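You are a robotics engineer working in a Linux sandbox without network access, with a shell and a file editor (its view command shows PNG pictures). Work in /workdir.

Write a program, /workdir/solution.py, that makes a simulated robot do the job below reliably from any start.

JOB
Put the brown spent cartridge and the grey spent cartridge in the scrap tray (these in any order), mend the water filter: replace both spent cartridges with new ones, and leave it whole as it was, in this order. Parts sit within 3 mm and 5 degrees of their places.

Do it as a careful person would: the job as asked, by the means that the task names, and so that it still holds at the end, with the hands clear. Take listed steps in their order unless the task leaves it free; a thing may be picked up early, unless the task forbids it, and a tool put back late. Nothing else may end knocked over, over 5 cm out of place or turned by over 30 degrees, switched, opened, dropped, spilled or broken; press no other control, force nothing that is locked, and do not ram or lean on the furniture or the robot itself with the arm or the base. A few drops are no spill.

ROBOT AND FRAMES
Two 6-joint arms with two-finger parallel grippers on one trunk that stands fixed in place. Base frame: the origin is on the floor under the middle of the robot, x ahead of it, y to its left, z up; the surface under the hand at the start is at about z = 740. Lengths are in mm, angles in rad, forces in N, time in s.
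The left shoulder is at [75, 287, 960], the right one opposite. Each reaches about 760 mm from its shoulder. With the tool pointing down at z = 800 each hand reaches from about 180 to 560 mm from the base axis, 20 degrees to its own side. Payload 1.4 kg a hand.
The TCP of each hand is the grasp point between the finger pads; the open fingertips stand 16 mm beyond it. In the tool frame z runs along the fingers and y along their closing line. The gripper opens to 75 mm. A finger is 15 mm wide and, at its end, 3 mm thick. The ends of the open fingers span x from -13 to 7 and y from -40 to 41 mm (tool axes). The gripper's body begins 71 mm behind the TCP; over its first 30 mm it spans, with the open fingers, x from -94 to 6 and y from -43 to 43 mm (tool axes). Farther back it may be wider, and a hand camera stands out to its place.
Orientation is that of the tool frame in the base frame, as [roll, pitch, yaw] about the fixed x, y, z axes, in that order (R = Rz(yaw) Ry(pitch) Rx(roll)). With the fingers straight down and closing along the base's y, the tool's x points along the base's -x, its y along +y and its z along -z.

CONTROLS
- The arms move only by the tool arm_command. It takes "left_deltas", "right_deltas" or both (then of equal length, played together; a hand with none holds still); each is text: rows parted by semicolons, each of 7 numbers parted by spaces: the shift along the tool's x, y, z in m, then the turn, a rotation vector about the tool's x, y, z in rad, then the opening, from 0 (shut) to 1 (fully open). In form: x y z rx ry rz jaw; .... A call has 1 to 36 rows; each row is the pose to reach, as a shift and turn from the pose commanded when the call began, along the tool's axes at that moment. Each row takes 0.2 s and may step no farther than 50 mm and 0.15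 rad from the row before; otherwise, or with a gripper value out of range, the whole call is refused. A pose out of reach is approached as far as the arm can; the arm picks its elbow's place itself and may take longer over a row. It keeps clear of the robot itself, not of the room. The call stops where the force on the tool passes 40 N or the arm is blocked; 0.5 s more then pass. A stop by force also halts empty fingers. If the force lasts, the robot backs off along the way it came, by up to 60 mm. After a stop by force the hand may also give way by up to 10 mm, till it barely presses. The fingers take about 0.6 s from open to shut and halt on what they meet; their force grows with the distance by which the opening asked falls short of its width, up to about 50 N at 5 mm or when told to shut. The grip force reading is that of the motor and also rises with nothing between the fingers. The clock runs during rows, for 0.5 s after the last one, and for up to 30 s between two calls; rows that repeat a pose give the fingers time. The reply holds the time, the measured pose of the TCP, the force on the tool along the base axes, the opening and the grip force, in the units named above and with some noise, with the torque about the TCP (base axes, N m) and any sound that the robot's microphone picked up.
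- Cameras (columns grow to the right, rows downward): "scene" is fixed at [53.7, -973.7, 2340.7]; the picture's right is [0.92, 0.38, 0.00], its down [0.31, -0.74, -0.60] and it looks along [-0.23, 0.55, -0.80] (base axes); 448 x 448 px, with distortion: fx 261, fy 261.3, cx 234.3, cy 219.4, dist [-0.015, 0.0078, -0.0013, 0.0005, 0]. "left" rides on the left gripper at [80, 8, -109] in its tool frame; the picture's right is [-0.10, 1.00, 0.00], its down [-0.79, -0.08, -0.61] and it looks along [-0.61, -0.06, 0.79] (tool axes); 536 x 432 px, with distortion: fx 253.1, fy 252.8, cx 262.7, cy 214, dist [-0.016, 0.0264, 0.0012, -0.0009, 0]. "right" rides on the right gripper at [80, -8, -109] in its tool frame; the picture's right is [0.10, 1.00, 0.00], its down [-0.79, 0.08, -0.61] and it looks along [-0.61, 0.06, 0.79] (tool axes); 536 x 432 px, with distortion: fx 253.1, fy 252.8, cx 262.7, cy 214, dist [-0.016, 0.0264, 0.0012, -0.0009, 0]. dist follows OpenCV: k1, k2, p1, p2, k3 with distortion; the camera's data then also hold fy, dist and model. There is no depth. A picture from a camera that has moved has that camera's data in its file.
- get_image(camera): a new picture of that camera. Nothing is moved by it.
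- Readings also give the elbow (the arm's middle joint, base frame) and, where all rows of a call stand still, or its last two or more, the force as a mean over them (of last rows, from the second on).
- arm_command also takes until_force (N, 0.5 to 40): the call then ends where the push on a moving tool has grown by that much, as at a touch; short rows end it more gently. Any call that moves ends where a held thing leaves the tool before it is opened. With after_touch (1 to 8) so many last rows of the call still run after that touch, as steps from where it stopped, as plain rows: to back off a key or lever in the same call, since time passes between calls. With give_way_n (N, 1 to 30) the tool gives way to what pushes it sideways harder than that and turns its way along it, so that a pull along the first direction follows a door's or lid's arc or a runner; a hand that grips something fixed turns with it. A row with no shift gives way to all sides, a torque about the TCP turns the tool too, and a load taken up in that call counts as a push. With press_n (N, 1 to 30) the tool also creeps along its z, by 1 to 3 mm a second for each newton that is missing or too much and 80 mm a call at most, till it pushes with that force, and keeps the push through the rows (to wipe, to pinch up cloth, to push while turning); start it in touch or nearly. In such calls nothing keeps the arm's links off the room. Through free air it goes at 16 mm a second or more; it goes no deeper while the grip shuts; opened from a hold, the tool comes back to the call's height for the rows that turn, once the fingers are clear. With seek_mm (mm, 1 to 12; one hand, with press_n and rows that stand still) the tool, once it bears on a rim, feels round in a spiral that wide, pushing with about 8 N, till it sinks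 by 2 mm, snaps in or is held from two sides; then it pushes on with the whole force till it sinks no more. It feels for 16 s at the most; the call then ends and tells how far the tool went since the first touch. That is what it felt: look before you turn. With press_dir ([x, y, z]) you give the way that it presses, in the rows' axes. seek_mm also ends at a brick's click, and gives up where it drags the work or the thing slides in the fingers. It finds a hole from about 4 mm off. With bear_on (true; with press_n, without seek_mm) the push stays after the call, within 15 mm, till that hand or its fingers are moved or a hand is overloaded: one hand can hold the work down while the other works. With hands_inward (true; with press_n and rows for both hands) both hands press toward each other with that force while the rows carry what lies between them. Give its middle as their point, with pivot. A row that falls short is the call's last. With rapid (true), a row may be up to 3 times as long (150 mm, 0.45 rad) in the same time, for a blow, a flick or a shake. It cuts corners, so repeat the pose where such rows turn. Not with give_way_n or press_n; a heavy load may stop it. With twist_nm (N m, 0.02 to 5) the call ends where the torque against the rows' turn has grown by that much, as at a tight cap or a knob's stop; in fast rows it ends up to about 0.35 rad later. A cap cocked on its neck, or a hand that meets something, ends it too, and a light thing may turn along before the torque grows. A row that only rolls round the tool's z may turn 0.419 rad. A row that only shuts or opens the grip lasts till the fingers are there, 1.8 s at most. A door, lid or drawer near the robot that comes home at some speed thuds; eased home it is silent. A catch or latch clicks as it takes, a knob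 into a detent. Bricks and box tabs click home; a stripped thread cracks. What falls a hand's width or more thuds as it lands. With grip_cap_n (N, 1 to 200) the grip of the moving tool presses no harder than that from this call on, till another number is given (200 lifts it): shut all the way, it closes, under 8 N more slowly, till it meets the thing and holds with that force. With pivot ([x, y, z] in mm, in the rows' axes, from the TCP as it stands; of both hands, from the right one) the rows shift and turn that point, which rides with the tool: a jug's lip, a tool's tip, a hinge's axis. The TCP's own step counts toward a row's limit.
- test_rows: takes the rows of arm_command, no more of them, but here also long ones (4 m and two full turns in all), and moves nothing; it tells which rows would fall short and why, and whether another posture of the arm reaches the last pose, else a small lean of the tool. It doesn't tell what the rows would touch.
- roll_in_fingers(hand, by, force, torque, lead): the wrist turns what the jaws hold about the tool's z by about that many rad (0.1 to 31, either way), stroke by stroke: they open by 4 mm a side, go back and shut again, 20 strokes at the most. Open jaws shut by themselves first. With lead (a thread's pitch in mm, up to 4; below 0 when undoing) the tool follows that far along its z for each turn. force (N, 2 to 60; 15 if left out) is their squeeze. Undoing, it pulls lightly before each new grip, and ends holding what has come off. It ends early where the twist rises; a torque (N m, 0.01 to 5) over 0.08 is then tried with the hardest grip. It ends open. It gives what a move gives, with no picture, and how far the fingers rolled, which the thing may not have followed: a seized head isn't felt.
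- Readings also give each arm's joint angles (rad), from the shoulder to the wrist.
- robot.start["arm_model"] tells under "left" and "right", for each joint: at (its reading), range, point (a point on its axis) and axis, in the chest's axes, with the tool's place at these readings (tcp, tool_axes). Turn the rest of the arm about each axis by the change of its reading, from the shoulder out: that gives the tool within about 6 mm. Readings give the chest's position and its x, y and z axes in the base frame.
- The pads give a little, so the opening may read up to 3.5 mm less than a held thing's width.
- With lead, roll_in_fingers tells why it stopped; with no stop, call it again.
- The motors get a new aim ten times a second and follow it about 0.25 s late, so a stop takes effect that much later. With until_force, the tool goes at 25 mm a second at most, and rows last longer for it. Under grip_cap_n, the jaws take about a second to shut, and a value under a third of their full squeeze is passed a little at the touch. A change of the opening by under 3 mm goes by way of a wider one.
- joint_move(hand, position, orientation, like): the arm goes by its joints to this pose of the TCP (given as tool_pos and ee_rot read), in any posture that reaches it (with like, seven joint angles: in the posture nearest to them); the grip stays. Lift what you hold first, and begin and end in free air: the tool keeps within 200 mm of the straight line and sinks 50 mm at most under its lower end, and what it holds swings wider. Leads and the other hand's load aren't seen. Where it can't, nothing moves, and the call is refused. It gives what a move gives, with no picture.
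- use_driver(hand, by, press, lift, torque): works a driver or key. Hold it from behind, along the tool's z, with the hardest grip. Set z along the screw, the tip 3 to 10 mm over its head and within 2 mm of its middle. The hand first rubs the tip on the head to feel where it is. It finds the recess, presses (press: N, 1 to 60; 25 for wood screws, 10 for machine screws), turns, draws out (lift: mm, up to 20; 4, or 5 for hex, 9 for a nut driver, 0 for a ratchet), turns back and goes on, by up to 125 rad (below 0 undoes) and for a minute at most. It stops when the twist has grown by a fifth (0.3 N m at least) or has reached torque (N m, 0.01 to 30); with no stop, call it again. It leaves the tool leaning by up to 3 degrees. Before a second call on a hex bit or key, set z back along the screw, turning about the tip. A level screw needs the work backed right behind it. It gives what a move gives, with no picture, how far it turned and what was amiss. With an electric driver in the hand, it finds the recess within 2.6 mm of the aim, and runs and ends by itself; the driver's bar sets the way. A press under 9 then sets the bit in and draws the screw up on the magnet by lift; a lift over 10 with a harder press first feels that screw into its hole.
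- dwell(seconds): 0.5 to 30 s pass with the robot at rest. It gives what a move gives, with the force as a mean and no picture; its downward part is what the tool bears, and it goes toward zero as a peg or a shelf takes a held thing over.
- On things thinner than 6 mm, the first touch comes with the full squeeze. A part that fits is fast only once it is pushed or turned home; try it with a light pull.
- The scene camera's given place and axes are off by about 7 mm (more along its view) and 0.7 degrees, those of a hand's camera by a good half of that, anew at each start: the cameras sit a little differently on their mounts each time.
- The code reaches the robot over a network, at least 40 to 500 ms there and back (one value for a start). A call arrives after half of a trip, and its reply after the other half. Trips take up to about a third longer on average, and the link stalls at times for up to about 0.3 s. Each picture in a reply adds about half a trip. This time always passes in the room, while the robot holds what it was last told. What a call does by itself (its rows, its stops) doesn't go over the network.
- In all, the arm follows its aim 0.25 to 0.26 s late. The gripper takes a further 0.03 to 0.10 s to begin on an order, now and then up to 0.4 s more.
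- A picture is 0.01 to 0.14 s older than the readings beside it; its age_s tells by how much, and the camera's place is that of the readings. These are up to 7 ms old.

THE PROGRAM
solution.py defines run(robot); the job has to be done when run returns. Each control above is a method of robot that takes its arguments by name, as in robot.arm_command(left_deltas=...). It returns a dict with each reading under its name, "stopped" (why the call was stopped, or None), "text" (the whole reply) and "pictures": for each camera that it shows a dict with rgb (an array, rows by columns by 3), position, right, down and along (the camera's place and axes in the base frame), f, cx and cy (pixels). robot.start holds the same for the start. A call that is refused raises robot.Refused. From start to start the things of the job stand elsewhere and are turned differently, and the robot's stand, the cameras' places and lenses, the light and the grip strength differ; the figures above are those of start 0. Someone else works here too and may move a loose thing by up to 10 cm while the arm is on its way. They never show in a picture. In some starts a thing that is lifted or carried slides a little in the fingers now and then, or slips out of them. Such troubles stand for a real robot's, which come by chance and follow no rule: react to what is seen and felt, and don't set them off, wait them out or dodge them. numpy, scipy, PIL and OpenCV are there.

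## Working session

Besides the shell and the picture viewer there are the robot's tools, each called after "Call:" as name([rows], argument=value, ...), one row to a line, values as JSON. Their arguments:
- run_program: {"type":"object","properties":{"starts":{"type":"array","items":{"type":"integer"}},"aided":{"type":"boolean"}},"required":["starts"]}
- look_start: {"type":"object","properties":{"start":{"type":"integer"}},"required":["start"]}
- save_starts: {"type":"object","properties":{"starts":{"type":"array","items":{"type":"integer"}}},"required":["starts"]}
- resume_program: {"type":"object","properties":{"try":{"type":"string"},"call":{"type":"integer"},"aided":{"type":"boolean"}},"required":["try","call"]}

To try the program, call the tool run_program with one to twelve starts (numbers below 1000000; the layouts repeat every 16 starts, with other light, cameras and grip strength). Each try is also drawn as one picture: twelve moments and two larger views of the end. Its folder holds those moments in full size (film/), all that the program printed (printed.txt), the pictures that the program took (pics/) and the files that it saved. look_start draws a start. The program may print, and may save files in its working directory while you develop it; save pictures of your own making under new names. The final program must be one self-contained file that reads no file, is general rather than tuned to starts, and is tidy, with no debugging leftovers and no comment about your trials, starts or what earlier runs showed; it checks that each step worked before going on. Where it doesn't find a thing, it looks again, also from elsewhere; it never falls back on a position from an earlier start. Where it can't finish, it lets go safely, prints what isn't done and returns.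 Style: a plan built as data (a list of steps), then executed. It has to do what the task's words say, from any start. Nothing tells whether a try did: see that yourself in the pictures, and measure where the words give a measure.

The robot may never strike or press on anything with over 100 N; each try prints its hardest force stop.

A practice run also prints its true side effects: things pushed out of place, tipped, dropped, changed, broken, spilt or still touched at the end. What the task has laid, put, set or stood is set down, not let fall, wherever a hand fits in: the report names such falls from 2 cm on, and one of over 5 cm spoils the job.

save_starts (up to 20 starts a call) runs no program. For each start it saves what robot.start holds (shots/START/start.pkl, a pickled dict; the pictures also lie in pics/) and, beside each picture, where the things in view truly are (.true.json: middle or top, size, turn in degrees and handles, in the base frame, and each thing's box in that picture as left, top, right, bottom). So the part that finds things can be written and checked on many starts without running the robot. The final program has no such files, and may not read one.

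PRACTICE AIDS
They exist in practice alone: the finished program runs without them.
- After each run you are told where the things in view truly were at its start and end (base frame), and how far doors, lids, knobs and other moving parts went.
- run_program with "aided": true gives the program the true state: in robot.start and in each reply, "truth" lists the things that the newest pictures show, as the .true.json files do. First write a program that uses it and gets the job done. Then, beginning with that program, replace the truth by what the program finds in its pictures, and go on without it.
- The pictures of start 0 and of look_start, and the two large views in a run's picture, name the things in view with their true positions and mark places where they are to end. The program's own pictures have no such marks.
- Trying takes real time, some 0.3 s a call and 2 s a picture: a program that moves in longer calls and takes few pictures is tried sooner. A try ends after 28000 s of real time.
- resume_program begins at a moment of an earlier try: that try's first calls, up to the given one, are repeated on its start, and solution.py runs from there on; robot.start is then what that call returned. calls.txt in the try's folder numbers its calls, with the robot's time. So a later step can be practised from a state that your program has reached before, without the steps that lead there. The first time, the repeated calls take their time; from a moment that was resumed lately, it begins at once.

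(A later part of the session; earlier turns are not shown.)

```bash
cd /workdir && ls && wc -l src/*.py && cat build.sh && cat src/p1_geometry.py src/p2_shapes.py
```

```text
build.sh
dev
n.sh
pics
runs
s.sh
shots
solution.py
src
start0
  163 src/p1_geometry.py
  239 src/p2_shapes.py
  337 src/p3_vision.py
  175 src/p4_arm.py
  416 src/p5_world.py
  228 src/p6_planning.py
  344 src/p7_skills.py
   62 src/p8_plan.py
 1964 total
#!/bin/bash
# build.sh [dev [extra.py]]
cd /workdir
python3 - "$@" <<'P'
import sys,glob
s="\n\n".join(open(f).read().rstrip("\n")+"\n" for f in sorted(glob.glob("src/p*.py")))
if len(sys.argv)>1:
    for f in sys.argv[2:]: s+="\n\n"+open(f).read()
    s+=open("dev/hook.py").read()
open("solution.py","w").write(s)
import dis,builtins,types
code=compile(s,"solution.py","exec"); g={"__name__":"__main__"}; exec(code,g)
def walk(c):
    for i in dis.get_instructions(c):
        if i.opname=="LOAD_GLOBAL" and i.argval not in g and not hasattr(builtins,i.argval): print("UNDEFINED",i.argval,c.co_name)
    for k in c.co_consts:
        if isinstance(k,types.CodeType): walk(k)
walk(code)
P
"""Replace both spent cartridges of a water filter jug.

The hand cameras find the parts by their outlines, and every sighting also corrects the
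model of the arm that carried the camera. The job is a list of steps (see build_plan). Each
step names a part and its goal; hand, grip and any stop on the table in between are chosen
from what is seen at that moment. Lengths are in mm, angles in rad.
"""
from contextlib import suppress
from dataclasses import dataclass
from functools import cached_property
from itertools import cycle, islice
from operator import itemgetter

import cv2
import numpy as np
from numpy.linalg import inv, norm
from scipy import ndimage
from scipy.sparse.csgraph import dijkstra
from scipy.spatial.transform import Rotation

# ---------------------------------------------------------------- poses

X, Y, Z = range(3)


def shift(x=0.0, y=0.0, z=0.0):
    """Translation as a 4x4 matrix; arrays give a stack of them."""
    offset = np.stack(np.broadcast_arrays(x, y, z), -1)
    pose = np.tile(np.eye(4), offset.shape[:-1] + (1, 1))
    pose[..., :3, 3] = offset
    return pose


def turn(axis, angle):
    """Rotation about X, Y or Z as a 4x4 matrix; an array gives a stack of them."""
    pose = np.tile(np.eye(4), np.shape(angle) + (1, 1))
    i, j = (axis + 1) % 3, (axis + 2) % 3
    pose[..., i, i] = pose[..., j, j] = np.cos(angle)
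    pose[..., j, i] = np.sin(angle)
    pose[..., i, j] = -np.sin(angle)
    return pose


def twist(vector):
    """The pose with this shift and rotation vector."""
    pose = shift(*vector[:3])
    pose[:3, :3] = cv2.Rodrigues(np.array(vector[3:], float))[0]
    return pose


def untwist(pose):
    return np.r_[pose[:3, 3], Rotation.from_matrix(pose[:3, :3]).as_rotvec()]


def apply(pose, points):
    """Points (n, 3) carried by a pose, or by each of a stack of poses."""
    return points @ np.swapaxes(pose[..., :3, :3], -1, -2) + pose[..., None, :3, 3]


def heading(pose):
    return np.arctan2(pose[..., 1, 0], pose[..., 0, 0])


def lean(pose):
    return np.arccos(np.clip(pose[..., 2, 2], -1, 1))


def near(pose, other, distance, angle):
    difference = untwist(inv(other) @ pose)
    return norm(difference[:3]) <= distance and norm(difference[3:]) <= angle


def unit(vectors):
    return vectors / (norm(vectors, axis=-1, keepdims=True) + 1e-12)


def lattice(*axes):
    """Every combination of the given values, one a row."""
    return np.stack(np.meshgrid(*axes, indexing="ij"), -1).reshape(-1, len(axes)).astype(float)


def jacobian(function, size, step=1e-5):
    """Derivative of a vector function at zero."""
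    centre = function(np.zeros(size))
    return np.stack([(function(nudge) - centre) / step for nudge in step * np.eye(size)], -1)


def distance_to(boxes, points):
    """From each point to the nearest box (pose of its middle, half sizes); negative inside."""
    nearest = np.full(points.shape[:-1], np.inf)
    for pose, half in boxes:
        beyond = np.abs((points - pose[:3, 3]) @ pose[:3, :3]) - half
        distance = norm(np.maximum(beyond, 0), axis=-1) + np.minimum(beyond.max(-1), 0)
        nearest = np.minimum(nearest, distance)
    return nearest


def in_sight(eye, points, boxes):
    """Whether the line from the eye to within 5 mm of each point passes all the boxes."""
    length = norm(points - eye, axis=-1)
    free = np.ones(length.shape, bool)
    for pose, half in boxes:
        start, way = (eye - pose[:3, 3]) @ pose[:3, :3], unit(points - eye) @ pose[:3, :3] + 1e-9
        one, other = (-half - start) / way, (half - start) / way
        enter, leave = np.minimum(one, other).max(-1), np.maximum(one, other).min(-1)
        free &= np.maximum(enter, 0) > np.minimum(leave, length - 5)
    return free


# ---------------------------------------------------------------- arm geometry
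# Joints: swing, shoulder, elbow, wrist pitch, wrist yaw, roll; signed alike for both arms.

SIDES = {"left": 1.0, "right": -1.0}
ARM_BASE = np.array([60.0, 300.0, 960.0])
SHOULDER_OFFSET, UPPER_ARM, WRIST_LINK = 20.0, 264.0, 74.0
FOREARM, FOREARM_KINK = np.hypot(245.0, 60.0), np.arctan2(60.0, 245.0)
WRIST_TO_TOOL = turn(Y, np.pi / 2) @ shift(44.0, 0.0, 166.3)
JOINTS_LOW = np.array([-1.9, -1.0, 0.33, -1.5, -1.5, -2.02])
JOINTS_HIGH = np.array([1.9, 2.0, 2.7, 1.51, 1.5, 2.02])


def arm_frames(side, joints):
    """Frames of the elbow, the wrist and the tool."""
    swing, shoulder, elbow, pitch, yaw, roll = np.moveaxis(np.asarray(joints, float), -1, 0)
    at_elbow = (shift(*ARM_BASE * [1, side, 1]) @ turn(Z, swing) @ shift(SHOULDER_OFFSET)
                @ turn(Y, shoulder) @ shift(z=UPPER_ARM))
    at_wrist = at_elbow @ turn(Y, elbow - np.pi / 2 - FOREARM_KINK) @ shift(FOREARM)
    at_tool = (at_wrist @ turn(Y, pitch + FOREARM_KINK) @ shift(WRIST_LINK) @ turn(Z, yaw)
               @ turn(X, roll) @ WRIST_TO_TOOL)
    return at_elbow, at_wrist, at_tool


def tool_pose(side, joints):
    return arm_frames(side, joints)[2]


def solve_joints(side, tool):
    """Joint angles for a tool pose. Beyond reach the elbow comes out straight, past its limit."""
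    flange = tool @ inv(WRIST_TO_TOOL)
    x, y, z = np.moveaxis(flange[..., :3, 3] - ARM_BASE * [1, side, 1], -1, 0)
    swing = np.arctan2(y, x)
    local = turn(Z, -swing) @ flange
    dip = np.arctan2(-local[..., 2, 0], local[..., 0, 0])
    out = np.hypot(x, y) - SHOULDER_OFFSET - WRIST_LINK * np.cos(dip)
    up = z + WRIST_LINK * np.sin(dip)
    bend = np.arccos(np.clip((out ** 2 + up ** 2 - UPPER_ARM ** 2 - FOREARM ** 2)
                             / (2 * UPPER_ARM * FOREARM), -1, 1))
    shoulder = np.arctan2(out, up) - np.arctan2(FOREARM * np.sin(bend),
                                                UPPER_ARM + FOREARM * np.cos(bend))
    elbow = bend + FOREARM_KINK
    return np.stack([swing, shoulder, elbow, dip - shoulder - elbow + np.pi / 2,
                     np.arcsin(np.clip(local[..., 1, 0], -1, 1)),
                     np.arctan2(-local[..., 1, 2], local[..., 1, 1])], -1)


def gripper_balls(*openings):
    """Fingers at each opening, body and camera as balls (x, y, z, radius) in the tool frame."""
    finger = np.array([[0, 2, 10, 7], [-7, 2, -3, 11], [-2, 4, -22, 10], [-22, 2, -22, 11],
                       [-10, 8, -52, 17], [-42, 6, -52, 17]])
    fingers = np.vstack([finger + [0, opening / 2, 0, 0] for opening in openings])
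    body = lattice([-14, -44, -74], [-30, 30], [-86], [23])
    rear = [[-44, 0, -125, 36], [-44, 0, -170, 44], [35, 0, -115, 15], [84, 0, -115, 27]]
    return np.vstack([fingers, fingers * [1, -1, 1, 1], body, rear])
# ---------------------------------------------------------------- shapes of the parts
# Each part's frame lies under its middle, z up. The jug's x points to its handle, the
# lid's x away from its arrow. A cartridge's rib and the sockets' notches point along -y.

TABLE = 740.0
RIM_HEIGHT = 142.0
LID_SEAT = shift(z=135.0)
SOCKETS = (shift(-32.5, 0.0, 45.0), shift(57.5, 0.0, 45.0))
TRAY_FLOOR = 4.0
SHEET_LEAN = 0.47


def slab(half_x, half_y, radius, z, x=0.0):
    """Corner points of a level rounded rectangle."""
    angle = (np.linspace(0, np.pi / 2, 7) + np.arange(4)[:, None] * np.pi / 2).ravel()
    sign = np.repeat([[1, 1], [-1, 1], [-1, -1], [1, -1]], 7, axis=0)
    return np.c_[x + sign[:, 0] * (half_x - radius) + radius * np.cos(angle),
                 sign[:, 1] * (half_y - radius) + radius * np.sin(angle), np.full(28, z)]


def disc(radius, z):
    angle = np.linspace(0, 2 * np.pi, 40, endpoint=False)
    return np.c_[radius * np.cos(angle), radius * np.sin(angle), np.full(40, z)]


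def on_sheet(points):
    """Points (across, up) of the leaning instruction sheet, in the frame of its foot."""
    across, up = np.asarray(points, float).T
    return np.c_[across, up * np.sin(SHEET_LEAN), up * np.cos(SHEET_LEAN)]


def box(x, y, z, frame=np.eye(4)):
    """A box from its three ranges, as (pose of its middle, half sizes)."""
    low, high = np.array([x, y, z], float).T
    return frame @ shift(*(low + high) / 2), (high - low) / 2


def blueness(rgb):
    return np.log((rgb[..., 2] + 12) / (rgb[..., 0] + 12))


def redness(rgb):
    return np.log((rgb[..., 0] + 12) / (rgb[..., 1] + 12))


def coolness(rgb):
    return blueness(rgb) - 2 * redness(rgb)


def brightness(rgb):
    return np.log(rgb.mean(-1) + 10)


# How strongly the colours inside and outside of an outline speak for it; 1 is just enough.
CONTRASTS = {
    "blue": lambda inside, outside: (blueness(inside) - blueness(outside)) / 0.2,
    "pale": lambda inside, outside: (blueness(outside) - blueness(inside)) / 0.2,
    "red": lambda inside, outside: (redness(inside) - redness(outside)) / 0.25,
    "light": lambda inside, outside: (brightness(inside) - brightness(outside)) / 0.05,
    "dark": lambda inside, outside: (brightness(outside) - brightness(inside)) / 0.05,
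    "black": lambda inside, outside: (brightness(outside) - brightness(inside)) / 0.3,
    "any": lambda inside, outside: norm(np.log((inside + 20) / (outside + 20)), axis=-1) / 0.16,
}


@dataclass(eq=False)
class Piece:
    """A convex piece of a part, the kind of edge it shows and the pieces that blot it out."""
    corners: np.ndarray
    edge: str = None
    blotted_by: tuple = ()


@dataclass(eq=False)
class Shape:
    pieces: dict
    colour: str
    stencil: np.ndarray     # rows of x, y, z, weight: where the colour is to be, and not to be
    boxes: list             # the part as an obstacle
    centre: float           # height of the middle of what the cameras see of it
    balls: np.ndarray = None    # the part as a load: rows of x, y, z, radius
    grips: tuple = ()

    @property
    def face(self):
        """Points all over what the cameras see of the part."""
        return self.stencil[self.stencil[:, 3] > 0, :3]

    @cached_property
    def corners(self):
        return np.vstack([piece.corners for piece in self.pieces.values()])

    @cached_property
    def radius(self):
        return norm(self.corners - [0, 0, self.centre], axis=1).max()

    def from_back_to_front(self, eye):
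        """The pieces, which are listed from the bottom up, as they hide each other from an eye."""
        names = list(self.pieces)[::1 if eye[2] > self.centre else -1]
        if "rib" in names:
            names.remove("rib")
            names.insert(names.index("body") + (eye[1] < -25), "rib")
        return [self.pieces[name] for name in names]

    @property
    def marks(self):
        """The pieces that tell which way the part is turned."""
        return [piece for name, piece in self.pieces.items() if name in ("pointer", "rib")]


@dataclass
class Grip:
    tool: np.ndarray        # in the part's frame
    width: float
    cost: float

    @property
    def opening(self):
        return min(self.width + 30, 75.0)


def grips_on_bar(middle, length, thickness, tilts):
    """Grips on a tab or knob that runs along x: across it, along it, or a little askew."""
    grips = []
    for quarter, askew, tilt in lattice(range(4), [0, -0.3, 0.3], np.radians(tilts)):
        angle = quarter * np.pi / 2 + askew
        tool = shift(*middle) @ turn(Z, angle) @ turn(Y, np.pi - tilt) @ shift(z=-6)
        width = length * abs(np.sin(angle)) + thickness * abs(np.cos(angle))
        grips.append(Grip(tool, width, 1.5 * (quarter % 2) + 20 * abs(askew) + 2 * tilt ** 2))
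    return tuple(grips)


def grips_on_body(roll):
    """Grips round a cartridge that lies on its side, with this direction of its own downward."""
    tilts = np.radians([45, 50, 60, 75, 90, 105, 120, 135])
    return [Grip(shift(z=30) @ turn(Z, roll + aside) @ turn(Y, np.pi - tilt) @ turn(Z, flip)
                 @ shift(z=-3), 52, 1 + 5 * abs(aside))
            for tilt, flip, aside in lattice(tilts, [0, np.pi], [0, -0.35, 0.35])]


def stencil(outlines, z, border, step=2.5):
    """Positive weights inside the level outlines and negative ones on a border round them."""
    low, high = np.vstack(outlines).min(0) - border, np.vstack(outlines).max(0) + border
    points = lattice(np.arange(low[0], high[0], step), np.arange(low[1], high[1], step))
    depth = np.max([depth_inside(outline[:, :2], points) for outline in outlines], axis=0)
    weight = np.where(depth > 0, 1.0, -0.5 * (depth > -border))
    return np.c_[points, np.full(len(points), z), weight][weight != 0]


def depth_inside(polygon, points):
    """How far points lie inside the convex hull of a polygon; negative outside."""
    hull = cv2.convexHull(polygon.astype(np.float32))[:, 0].astype(float)
    along = np.roll(hull, -1, axis=0) - hull
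    outward = unit(np.c_[along[:, 1], -along[:, 0]])
    return ((hull * outward).sum(1) - points @ outward.T).min(-1)


def cartridge_shape(colour, top_edge, body_edge):
    layers = {
        "body": [disc(20.5, 0), disc(25, 12), disc(25, 56.5)],
        "rib": [lattice([-4.5, 4.5], [-30, -24], [32, 56.5])],
        "cap": [disc(29, 56.5), disc(29, 60.7), disc(14, 64.5)],
        "pointer": [lattice([-4, 4], [-27], [57, 62.5]), lattice([0], [-34.6], [57, 62.5])],
        "tab": [slab(16, 5.6, 2, 63), slab(16, 5.6, 2, 84.8), slab(14.8, 4.4, 1, 86)],
    }
    pieces = {name: Piece(np.vstack(rings), body_edge if name == "body" else top_edge,
                          tuple(other for other in layers if other != name))
              for name, rings in layers.items()}
    return Shape(pieces, colour, stencil([disc(30, 0)], 59, 12),
                 [box((-26, 26), (-29, 26), (0, 64)), box((-16, 16), (-6, 6), (64, 86))], 60,
                 np.array([[0, 0, 24, 28.0], [0, 0, 56, 32.0]]),
                 grips_on_bar((0, 0, 79), 32, 11.5, [*range(-50, 61, 10), 75, 90]))


def lid_shape():
    plate = [slab(114 - cut, 59 - cut, 15 - cut, z)
             for cut, z in ((1.7, 6.7), (0, 8.4), (0, 11.3), (1.7, 13))]
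    knob = [slab(24.5, 8.3, 3, 13, 5), slab(24.5, 8.3, 3, 35.5, 5), slab(23, 6.8, 1.5, 37, 5)]
    arrow = [[-108.5, 0, 13.3], [-86, 13.3, 13.3], [-86, -13.3, 13.3]]
    pieces = {"plate": Piece(np.vstack(plate), "blue", ("knob",)),
              "knob": Piece(np.vstack(knob), "any"),
              "pointer": Piece(np.array(arrow), "pale", ("knob",))}
    return Shape(pieces, "blue", stencil([plate[1]], 13, 15),
                 [box((-114, 114), (-59, 59), (0, 13)), box((-20, 30), (-9, 9), (13, 37))], 13,
                 lattice(np.linspace(-103, 103, 9), np.linspace(-48, 48, 5), [8], [14]),
                 grips_on_bar((3, 0, 28), 49, 17.5, range(-30, 51, 10)))


def jug_shape():
    outer, inner = slab(97.5, 55, 11, RIM_HEIGHT, 12.5), slab(94.5, 52, 8, RIM_HEIGHT, 12.5)
    points = lattice(np.arange(-100, 125, 1.5), np.arange(-70, 70, 1.5))
    gap = np.abs(depth_inside(outer[:, :2], points) - 1.5)
    weight = (gap < 2) - 0.4 * ((gap > 7) & (gap < 12))
    boxes = [box((-113, 113), (-58, 58), (0, 100)), box((113, 163), (-10, 10), (20, 135)),
             box((-113, 113), (52, 58), (100, 142)), box((-113, 113), (-58, -52), (100, 142)),
             box((-113, -82), (-58, 58), (100, 142)), box((107, 113), (-58, 58), (100, 142))]
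    return Shape({"outer": Piece(outer, "light"), "inner": Piece(inner, "dark")}, "line",
                 np.c_[points, np.full(len(points), RIM_HEIGHT), weight][weight != 0],
                 boxes, RIM_HEIGHT)


def tray_shape():
    top = slab(75, 95, 16, 30)
    boxes = [box((-75, 75), (-95, 95), (0, 3)),
             box((-75, 75), (89, 95), (0, 30)), box((-75, 75), (-95, -89), (0, 30)),
             box((69, 75), (-95, 95), (0, 30)), box((-75, -69), (-95, 95), (0, 30))]
    corners = np.vstack([top, slab(75, 95, 16, 26), slab(70, 90, 13, 0)])
    return Shape({"tray": Piece(corners, "red")}, "red", stencil([top], 28, 15), boxes, 25)


def sheet_shape():
    drawings = [np.array(corners, float) for corners in (
        [[5, 28], [158, 28], [158, 107], [5, 107]],
        [[-157, 130], [-52, 107], [-63, 62], [-172, 88]],
        [[91, 238], [168, 221], [161, 187], [82, 205]])]
    points = lattice(np.arange(-200, 200, 2.5), [16, 40, 72, 96, 120, 160, 212])
    blue = np.max([depth_inside(drawing, points) for drawing in drawings], axis=0) > 0
    boxes = [box((-215, 215), (-5, 10), (0, 302), turn(X, -SHEET_LEAN)),
             box((-215, 215), (60, 200), (0, 100)), box((-900, 900), (290, 400), (0, 900))]
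    return Shape({number: Piece(on_sheet(drawing), "blue") for number, drawing in
                  enumerate(drawings)},
                 "blue", np.c_[on_sheet(points), np.where(blue, 1.0, -0.4)], boxes, 90)


NEW_CARTRIDGE = cartridge_shape("blue", "blue", None)
SPENT_CARTRIDGE = cartridge_shape("dull", "any", "any")
LID, JUG, TRAY, SHEET = lid_shape(), jug_shape(), tray_shape(), sheet_shape()
JUG_HANDLE = lattice([113, 163], [-9, 9], [20, 135])
TRUNK = [box((-120, 150), (-430, 430), (790, 900)), box((-90, 90), (-90, 90), (0, 790)),
         box((-70, 70), (-60, 60), (900, 1700)),
         box((10, 120), (250, 350), (900, 1010)), box((10, 120), (-350, -250), (900, 1010))]
# The outline of a finger in its hand camera, from the outer root over the tip to the inner
# root (tool frame, y from the pad), and the hull that holds the whole finger with a margin.
FINGER_OUTLINE = np.array([[7.5, 21.5, -50], [7.4, 13.3, -30], [5.4, 6.8, -8], [7.3, 3.5, 4],
                           [6.1, 2.1, 16], [5.3, 0, 16], [-6.5, 0, 16], [-19.8, 0, 0],
                           [-32.3, 0, -20], [-40, 0, -31]])
FINGER_HULL = np.vstack([FINGER_OUTLINE, [[8, 26, -75], [8, 0, -75], [-70, 0, -70]]])
```

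```bash
cd /workdir && cat src/p3_vision.py
```

```text
# ---------------------------------------------------------------- pictures

CELL = 5.0
MAP_X, MAP_Y = np.arange(100.0, 1050.0, CELL), np.arange(-750.0, 750.0, CELL)
MAP_POINTS = lattice(MAP_X, MAP_Y, [0.0]).reshape(len(MAP_X), len(MAP_Y), 3)
CROSS = cv2.getStructuringElement(cv2.MORPH_CROSS, (3, 3))
# All that is estimated makes one vector: 14 errors for each arm, 6 numbers for each of the eight
# things. Methods that take a change tell what would be if that vector were changed by so much.
UNCHANGED = np.zeros(2 * 14 + 8 * 6)


def sample(image, pixels):
    """The image's values at pixels (rows, columns, 2); zero outside of it."""
    pixels = pixels.astype(np.float32)
    return cv2.remap(image, pixels[..., 0], pixels[..., 1], cv2.INTER_LINEAR)


def paint(image, polygon, value, margin=0):
    """Fill the convex hull of a polygon, and a margin round it."""
    hull = cv2.convexHull(np.round(polygon * 8).astype(np.int32))
    cv2.fillConvexPoly(image, hull, value, shift=3)
    if margin:
        cv2.polylines(image, [hull], True, value, 2 * margin, shift=3)


def table_colour(colours):
    """The table's colour among those seen on it: the warm end of all that isn't vivid or dark."""
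    plain = (redness(colours) < 0.3) & (blueness(colours) < 0.3)
    colours = colours[plain & (brightness(colours) > np.percentile(brightness(colours), 20))]
    order = np.argsort(blueness(colours))
    return np.median(colours[order[len(order) // 8:len(order) // 2]], axis=0)


def camera_pose(picture):
    pose = shift(*picture["position"])
    axes = np.c_[picture["right"], picture["down"], picture["along"]]
    pose[:3, :3] = Rotation.from_matrix(axes).as_matrix()
    return pose


class View:
    """A hand camera's picture, with the readings of its arm."""

    def __init__(self, arm, picture):
        self.arm, self.lens = arm, picture
        gain = np.clip(150 / (np.percentile(picture["rgb"], 85) + 1), 1, 2.5)
        self.rgb = (gain * picture["rgb"]).astype(np.float32)
        self.read_tool = camera_pose(picture) @ inv(arm.given_mount)
        self.opening = arm.opening

    def camera(self, change=UNCHANGED):
        """Where the camera truly was, as far as the arm's errors are known."""
        return self.arm.camera(self.read_tool, change)

    def project(self, points):
        """Pixels of points given in the camera's frame."""
        lens = self.lens
        k1, k2, p1, p2, k3 = lens.get("dist", np.zeros(5))
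        x, y = np.moveaxis(points[..., :2] / np.maximum(points[..., 2:], 10), -1, 0)
        r = np.minimum(x * x + y * y, 2.5)
        radial = 1 + r * (k1 + r * (k2 + r * k3))
        u = x * radial + 2 * p1 * x * y + p2 * (r + 2 * x * x)
        v = y * radial + p1 * (r + 2 * y * y) + 2 * p2 * x * y
        return np.stack([lens["f"] * u + lens["cx"],
                         lens.get("fy", lens["f"]) * v + lens["cy"]], -1)

    def from_above(self, image, height):
        """The image as a map, taking all that it shows to lie at this height."""
        return self.at(image, MAP_POINTS + [0, 0, height])

    def frame_mask(self):
        mask = np.zeros(self.rgb.shape[:2], np.float32)
        mask[4:-4, 4:-4] = 1
        return mask

    def open_mask(self):
        """1 where the gripper is not in the way."""
        mask, tool = self.frame_mask(), inv(self.arm.mount())
        finger = FINGER_HULL + [0, self.opening / 2, 0]
        for hull in (finger, finger * [1, -1, 1], lattice([8], [-100, 100], [-65, -110])):
            paint(mask, self.project(apply(tool, hull)), 0, margin=3)
        return mask

    def at(self, image, points):
        """The image's values at points of the base frame; zero where they are out of view."""
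        points = apply(inv(self.camera()), points)
        return sample(image, self.project(points)) * (points[..., 2] > 30)

    def share(self, thing):
        """How much of a thing is in view, from 0 to 1."""
        return self.at(self.open_mask(), apply(thing.pose(), thing.shape.face)[None]).mean()

    def clarity(self, thing):
        """How well a thing should show; not above zero if it is mostly out of view."""
        return (self.share(thing) - 0.4) / norm(thing.centre() - self.camera()[:3, 3])

    def evidence(self, colour):
        """For each pixel, from -1 to 1, how much it looks like a shape's colour."""
        smooth = cv2.GaussianBlur(self.rgb, (0, 0), 0.7)
        table = self.arm.table_colour
        if colour == "blue":
            value = (blueness(smooth) - blueness(table) - 0.54) / 0.2
        elif colour == "red":
            value = (redness(smooth) - redness(table) - 0.55) / 0.15
        elif colour == "line":
            ridge = cv2.morphologyEx(brightness(smooth), cv2.MORPH_TOPHAT, np.ones((11, 11)))
            value = cv2.dilate(ridge, np.ones((3, 3))) / 0.09 - 1
        else:
            value = self.dullness(smooth, table)
        return np.clip(value, -1, 1).astype(np.float32)

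    def dullness(self, rgb, table):
        """Evidence of a spent cartridge: grey, brown, or anything else amid the tray's red."""
        round_about = cv2.medianBlur(np.minimum(rgb, 255).astype(np.uint8), 151).astype(float)
        dark = (brightness(round_about) - brightness(rgb) - 0.2) / 0.4
        cool, cool_about = ((coolness(image) - coolness(table)) / 0.25
                            for image in (cv2.GaussianBlur(rgb, (0, 0), 1), round_about))
        grey = np.minimum(dark + 0.7 * np.clip(cool - cool_about.clip(0), 0, 1), 3 * cool - 1)
        brown = (redness(rgb) - redness(table) - 0.1) / 0.07
        amid_red = cv2.morphologyEx(self.evidence("red"), cv2.MORPH_CLOSE, np.ones((91, 91)))
        vivid = np.maximum(self.evidence("blue"), (brown - 5) / 2).astype(np.float32)
        return np.minimum(np.max([grey.clip(max=0.6), brown, amid_red], axis=0),
                          -cv2.dilate(vivid, CROSS))


def outline(pieces, pose, spacing=0.012):
    """Points, their tangents and their pieces on the outline that a camera sees at this pose."""
    flat, found = {}, []
    for name, piece in pieces.items():
        seen = apply(pose, piece.corners)
        depth = np.maximum(seen[:, 2], 10)
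        flat[name] = seen[:, :2] / depth[:, None], depth
    for name, piece in pieces.items():
        if piece.edge is None:
            continue
        image, depth = flat[name]
        start = cv2.convexHull((100 * image).astype(np.float32), returnPoints=False)[:, 0]
        end = np.roll(start, -1)
        run = np.r_[0, np.cumsum(norm(image[end] - image[start], axis=1))]
        place = np.interp(np.arange(spacing / 2, run[-1], min(spacing, run[-1] / 40)), run,
                          np.arange(len(run)))
        start, end, part = start[place.astype(int)], end[place.astype(int)], place % 1
        spots = image[start] + (image[end] - image[start]) * part[:, None]
        keep = np.abs(spots).max(1) < 1.2
        below = inv(pose)[2, 3] < piece.corners[:, 2].min()
        for other in set(piece.blotted_by) & set(pieces):
            if pieces[other].edge or below or name == "rib" and inv(pose)[1, 3] > -25:
                keep &= depth_inside(flat[other][0], spots) < -0.004
        part = part * depth[start] / (part * depth[start] + (1 - part) * depth[end])
        along = piece.corners[end] - piece.corners[start]
        points = piece.corners[start] + along * part[:, None]
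        found.append((points[keep], unit(along)[keep], np.full(keep.sum(), piece)))
    return tuple(np.concatenate(column) for column in zip(*found))


def finger_outline(opening):
    """Points, tangents and pieces of both fingers in the tool frame."""
    along = np.diff(FINGER_OUTLINE, axis=0)
    part = np.linspace(0.05, 0.95, 9)[:, None, None]
    points = (FINGER_OUTLINE[:-1] + part * along).reshape(-1, 3) + [0, opening / 2, 0]
    tangents = np.tile(unit(along), (9, 1))
    return (np.vstack([points, points * [1, -1, 1]]), np.vstack([-tangents, tangents * [1, -1, 1]]),
            np.full(2 * len(points), Piece(FINGER_OUTLINE, "black")))


def outline_pixels(view, pose, points, tangents):
    """Pixels of outline points, and the outward normals there."""
    pixels = view.project(apply(pose, points))
    along = unit(view.project(apply(pose, points + 0.05 * tangents)) - pixels)
    return pixels, along[..., ::-1] * [1, -1]


def find_edges(view, pixels, normals, pieces, reach):
    """The nearest fitting edge across each outline point: its pixel, and whether there is one."""
    steps = np.arange(-reach - 2.5, reach + 2.6, 0.5)
    profile = sample(view.rgb, pixels[:, None] + normals[:, None] * steps[:, None])
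    slope = norm(ndimage.gaussian_filter1d(profile, 1.4, axis=1, order=1), axis=2)
    before, here, after = slope[:, 3:-5], slope[:, 4:-4], slope[:, 5:-3]
    profile = ndimage.gaussian_filter1d(profile, 1.0, axis=1)
    contrast = np.zeros_like(here)
    for piece in set(pieces):
        rows = pieces == piece
        contrast[rows] = CONTRASTS[piece.edge](profile[rows, :-8], profile[rows, 8:])
    merit = ((here >= before) & (here > after) & (contrast > 1)) * contrast * np.sqrt(here)
    best = np.arange(len(pixels)), (merit * np.exp(-0.5 * (steps[4:-4] / reach) ** 2)).argmax(1)
    curve = np.minimum(before[best] - 2 * here[best] + after[best], -1e-6)
    offset = steps[best[1] + 4] + np.clip(0.25 * (before[best] - after[best]) / curve, -0.5, 0.5)
    return pixels + normals * offset[:, None], merit[best] > 0


@dataclass
class Fit:
    pose: np.ndarray            # of the shape, in the camera's frame
    information: np.ndarray     # what the edges tell about that pose
    visible: tuple = ()         # the piece for each point of the outline that is in view
    matched: tuple = ()         # and for each point that lies on an edge of the picture
    lopsided: bool = False      # whether only the edges along the shape match, or those across it

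    @property
    def good(self):
        return len(self.matched) >= max(30, 0.55 * len(self.visible)) and not self.lopsided

    @property
    def merit(self):
        return 2 * len(self.matched) - len(self.visible)

    def shows(self, piece):
        return self.matched.count(piece) >= max(10, 0.7 * self.visible.count(piece))

    def ignore_spin(self, expected):
        """Keep only what doesn't depend on how the shape is turned about its own axis."""
        spin = turn(Z, heading(inv(self.pose) @ expected))
        axes = np.kron(np.eye(2), spin[:3, :3])
        coupling = self.information[5]
        rest = self.information - np.outer(coupling, coupling) / (coupling[5] + 1e-9)
        self.pose, self.information = self.pose @ spin, axes.T @ rest @ axes

    def weigh(self, expected, spread):
        """How the pose differs from an expected one, and the inverse covariance of that."""
        return (untwist(inv(expected) @ self.pose),
                np.linalg.solve(np.eye(6) + self.information @ spread, self.information))

    def agrees(self, expected, spread):
        difference, weight = self.weigh(expected, spread)
        return self.good and difference @ weight @ difference < 45 and norm(difference[3:]) < 0.5


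def fit_outline(view, trace, mask, expected, spread, reaches):
    """Move an outline onto the picture's edges, starting at the expected pose.

    trace(pose) gives the visible outline; spread is the covariance of the expected pose.
    """
    fit, trust = Fit(expected, np.zeros((6, 6))), inv(spread)
    for reach in reaches:
        points, tangents, pieces = trace(fit.pose)
        if len(points) < 10:
            return Fit(expected, np.zeros((6, 6)))
        pixels, normals = outline_pixels(view, fit.pose, points, tangents)
        edges, found = find_edges(view, pixels, normals, pieces, reach)
        visible = sample(mask, pixels[None])[0] > 0.99
        found &= visible & (sample(mask, edges[None])[0] > 0.99)

        def misses(step):
            return ((view.project(apply(fit.pose @ twist(step), points)) - edges) * normals).sum(1)

        for _ in range(3):
            miss, slope = misses(np.zeros(6)), jacobian(misses, 6)
            weight = found / (1 + (4 * miss / reach) ** 2) / (reach / 2) ** 2
            fit.information = slope.T @ (slope * weight[:, None])
            pull = slope.T @ (weight * miss) + trust @ untwist(inv(expected) @ fit.pose)
            fit.pose = fit.pose @ twist(-np.linalg.solve(fit.information + trust, pull))
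        close = found & (np.abs(misses(np.zeros(6))) < 1.0)
        fit.visible, fit.matched = tuple(pieces[visible]), tuple(pieces[close])
        fit.lopsided = any(close[group].sum() < 0.4 * group.sum() - 3
                           for group in visible & (np.abs(tangents.T[:2]) > 0.9))
    fit.information *= 30 / max(len(fit.matched), 30)   # neighbouring points err alike
    return fit


def match_stencil(pattern, maps, yaws):
    """For each cell of the table, the best agreement (up to 1) of a stencil and its yaw.

    maps holds a map of evidence for each height of the stencil.
    """
    half = int(norm(pattern[:, :2], axis=1).max() / CELL) + 2
    scores = np.zeros((len(yaws), len(MAP_X), len(MAP_Y)), np.float32)
    for score, yaw in zip(scores, yaws):
        for height, evidence in maps.items():
            layer = pattern[pattern[:, 2] == height]
            cells = np.round(apply(turn(Z, yaw), layer[:, :3]) / CELL).astype(int) + half
            kernel = np.zeros((2 * half + 1, 2 * half + 1), np.float32)
            np.add.at(kernel, (cells[:, 0], cells[:, 1]), layer[:, 3])
            score += cv2.filter2D(evidence, -1, kernel, borderType=cv2.BORDER_CONSTANT)
    return scores.max(0) / np.abs(pattern[:, 3]).sum(), np.asarray(yaws)[scores.argmax(0)]


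def edge_field(image, faint):
    """For each pixel, cosine and sine of twice its edge's direction; smaller if it is faint."""
    doubled = ((np.gradient(image, axis=1) + 1j * np.gradient(image, axis=0)) ** 2).sum(-1)
    doubled /= np.abs(doubled) + faint ** 2
    return np.dstack([doubled.real, doubled.imag])


def match_silhouettes(view, mask, shape, poses, play):
    """Score a part's colour and edges at poses before the camera, each shifted by up to play cells.

    A cell is 1/36 of the part's radius. Returns the scores and the shifted poses.
    """
    middle = apply(poses, np.array([[0, 0, shape.centre]])).mean(0)[0]
    ahead, distance, half = unit(middle), norm(middle) * 36 / shape.radius, 44
    across = unit(np.cross([0, 1, 0], ahead))
    axes = np.array([across, np.cross(ahead, across), ahead])
    steps = np.arange(-half - play, half + play + 1.0)
    rays = lattice(steps, steps, [distance])[:, [1, 0, 2]] @ axes
    pixels = view.project(rays).reshape(len(steps), len(steps), 2)
    colour = cv2.dilate(view.evidence(shape.colour), CROSS)     # thin pieces fade in the blur
    colour = sample(np.maximum(colour, -0.6) * mask, pixels)
    edges = edge_field(sample(np.log(view.rgb + 20), pixels), 0.08)
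    edges *= sample(mask, pixels)[..., None]
    window = np.dstack([colour - 0.7 * cv2.GaussianBlur(colour, (0, 0), 4),
                        2.5 * cv2.GaussianBlur(edges, (0, 0), 1)])
    scores, shifted = [], []
    for pose in poses:
        image = np.zeros((4 * half + 2, 4 * half + 2, 2), np.float32)
        for layer, piece in enumerate(shape.from_back_to_front(inv(pose)[:3, 3]), 1):
            seen = apply(pose, piece.corners) @ axes.T
            paint(image, 2 * (seen[:, :2] / seen[:, 2:] * distance + half) + 0.5,
                  (float(piece.edge not in (None, "pale")), layer))
        image = cv2.resize(image, None, fx=0.5, fy=0.5, interpolation=cv2.INTER_AREA)
        image = np.dstack([image[..., 0], edge_field(image[..., 1:], 0.3)])
        _, score, _, (column, row) = cv2.minMaxLoc(cv2.matchTemplate(window, image, cv2.TM_CCORR))
        scores.append(score)
        shifted.append(shift(*shape.radius / 36 * ([column - play, row - play, 0] @ axes)) @ pose)
    return np.array(scores), np.array(shifted)


def crossing(eyes, points):
    """The point nearest to the lines from the eyes through the points."""
    ways = unit(points - eyes)
    weights = 1.001 * np.eye(3) - ways[:, :, None] * ways[:, None]
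    return np.linalg.solve(weights.sum(0), np.einsum("nij,nj->i", weights, points))


def straight_edge(points, slopes, inside, outward, play, farthest=350):
    """The line beyond the inside points across which the slopes agree best: normal, offset.

    Where no line stands out, it is the farthest one that was tried.
    """
    lines = [(0.025, *outward, (inside @ outward).max() + farthest)]
    for normal in turn(Z, np.arange(-play, play, 0.012))[:, :2, :2] @ outward:
        offsets = (inside @ normal).max() + np.arange(40, farthest, CELL)
        total, count = (np.histogram(points @ normal, offsets, weights=weights)[0]
                        for weights in (slopes @ normal, None))
        step = np.abs(ndimage.gaussian_filter1d(total / np.maximum(count, 90), 1))
        step *= np.linspace(1, 0.5, len(step))
        lines.append((step.max(), *normal, offsets[step.argmax()] - CELL))
    return max(lines)[1:]
```

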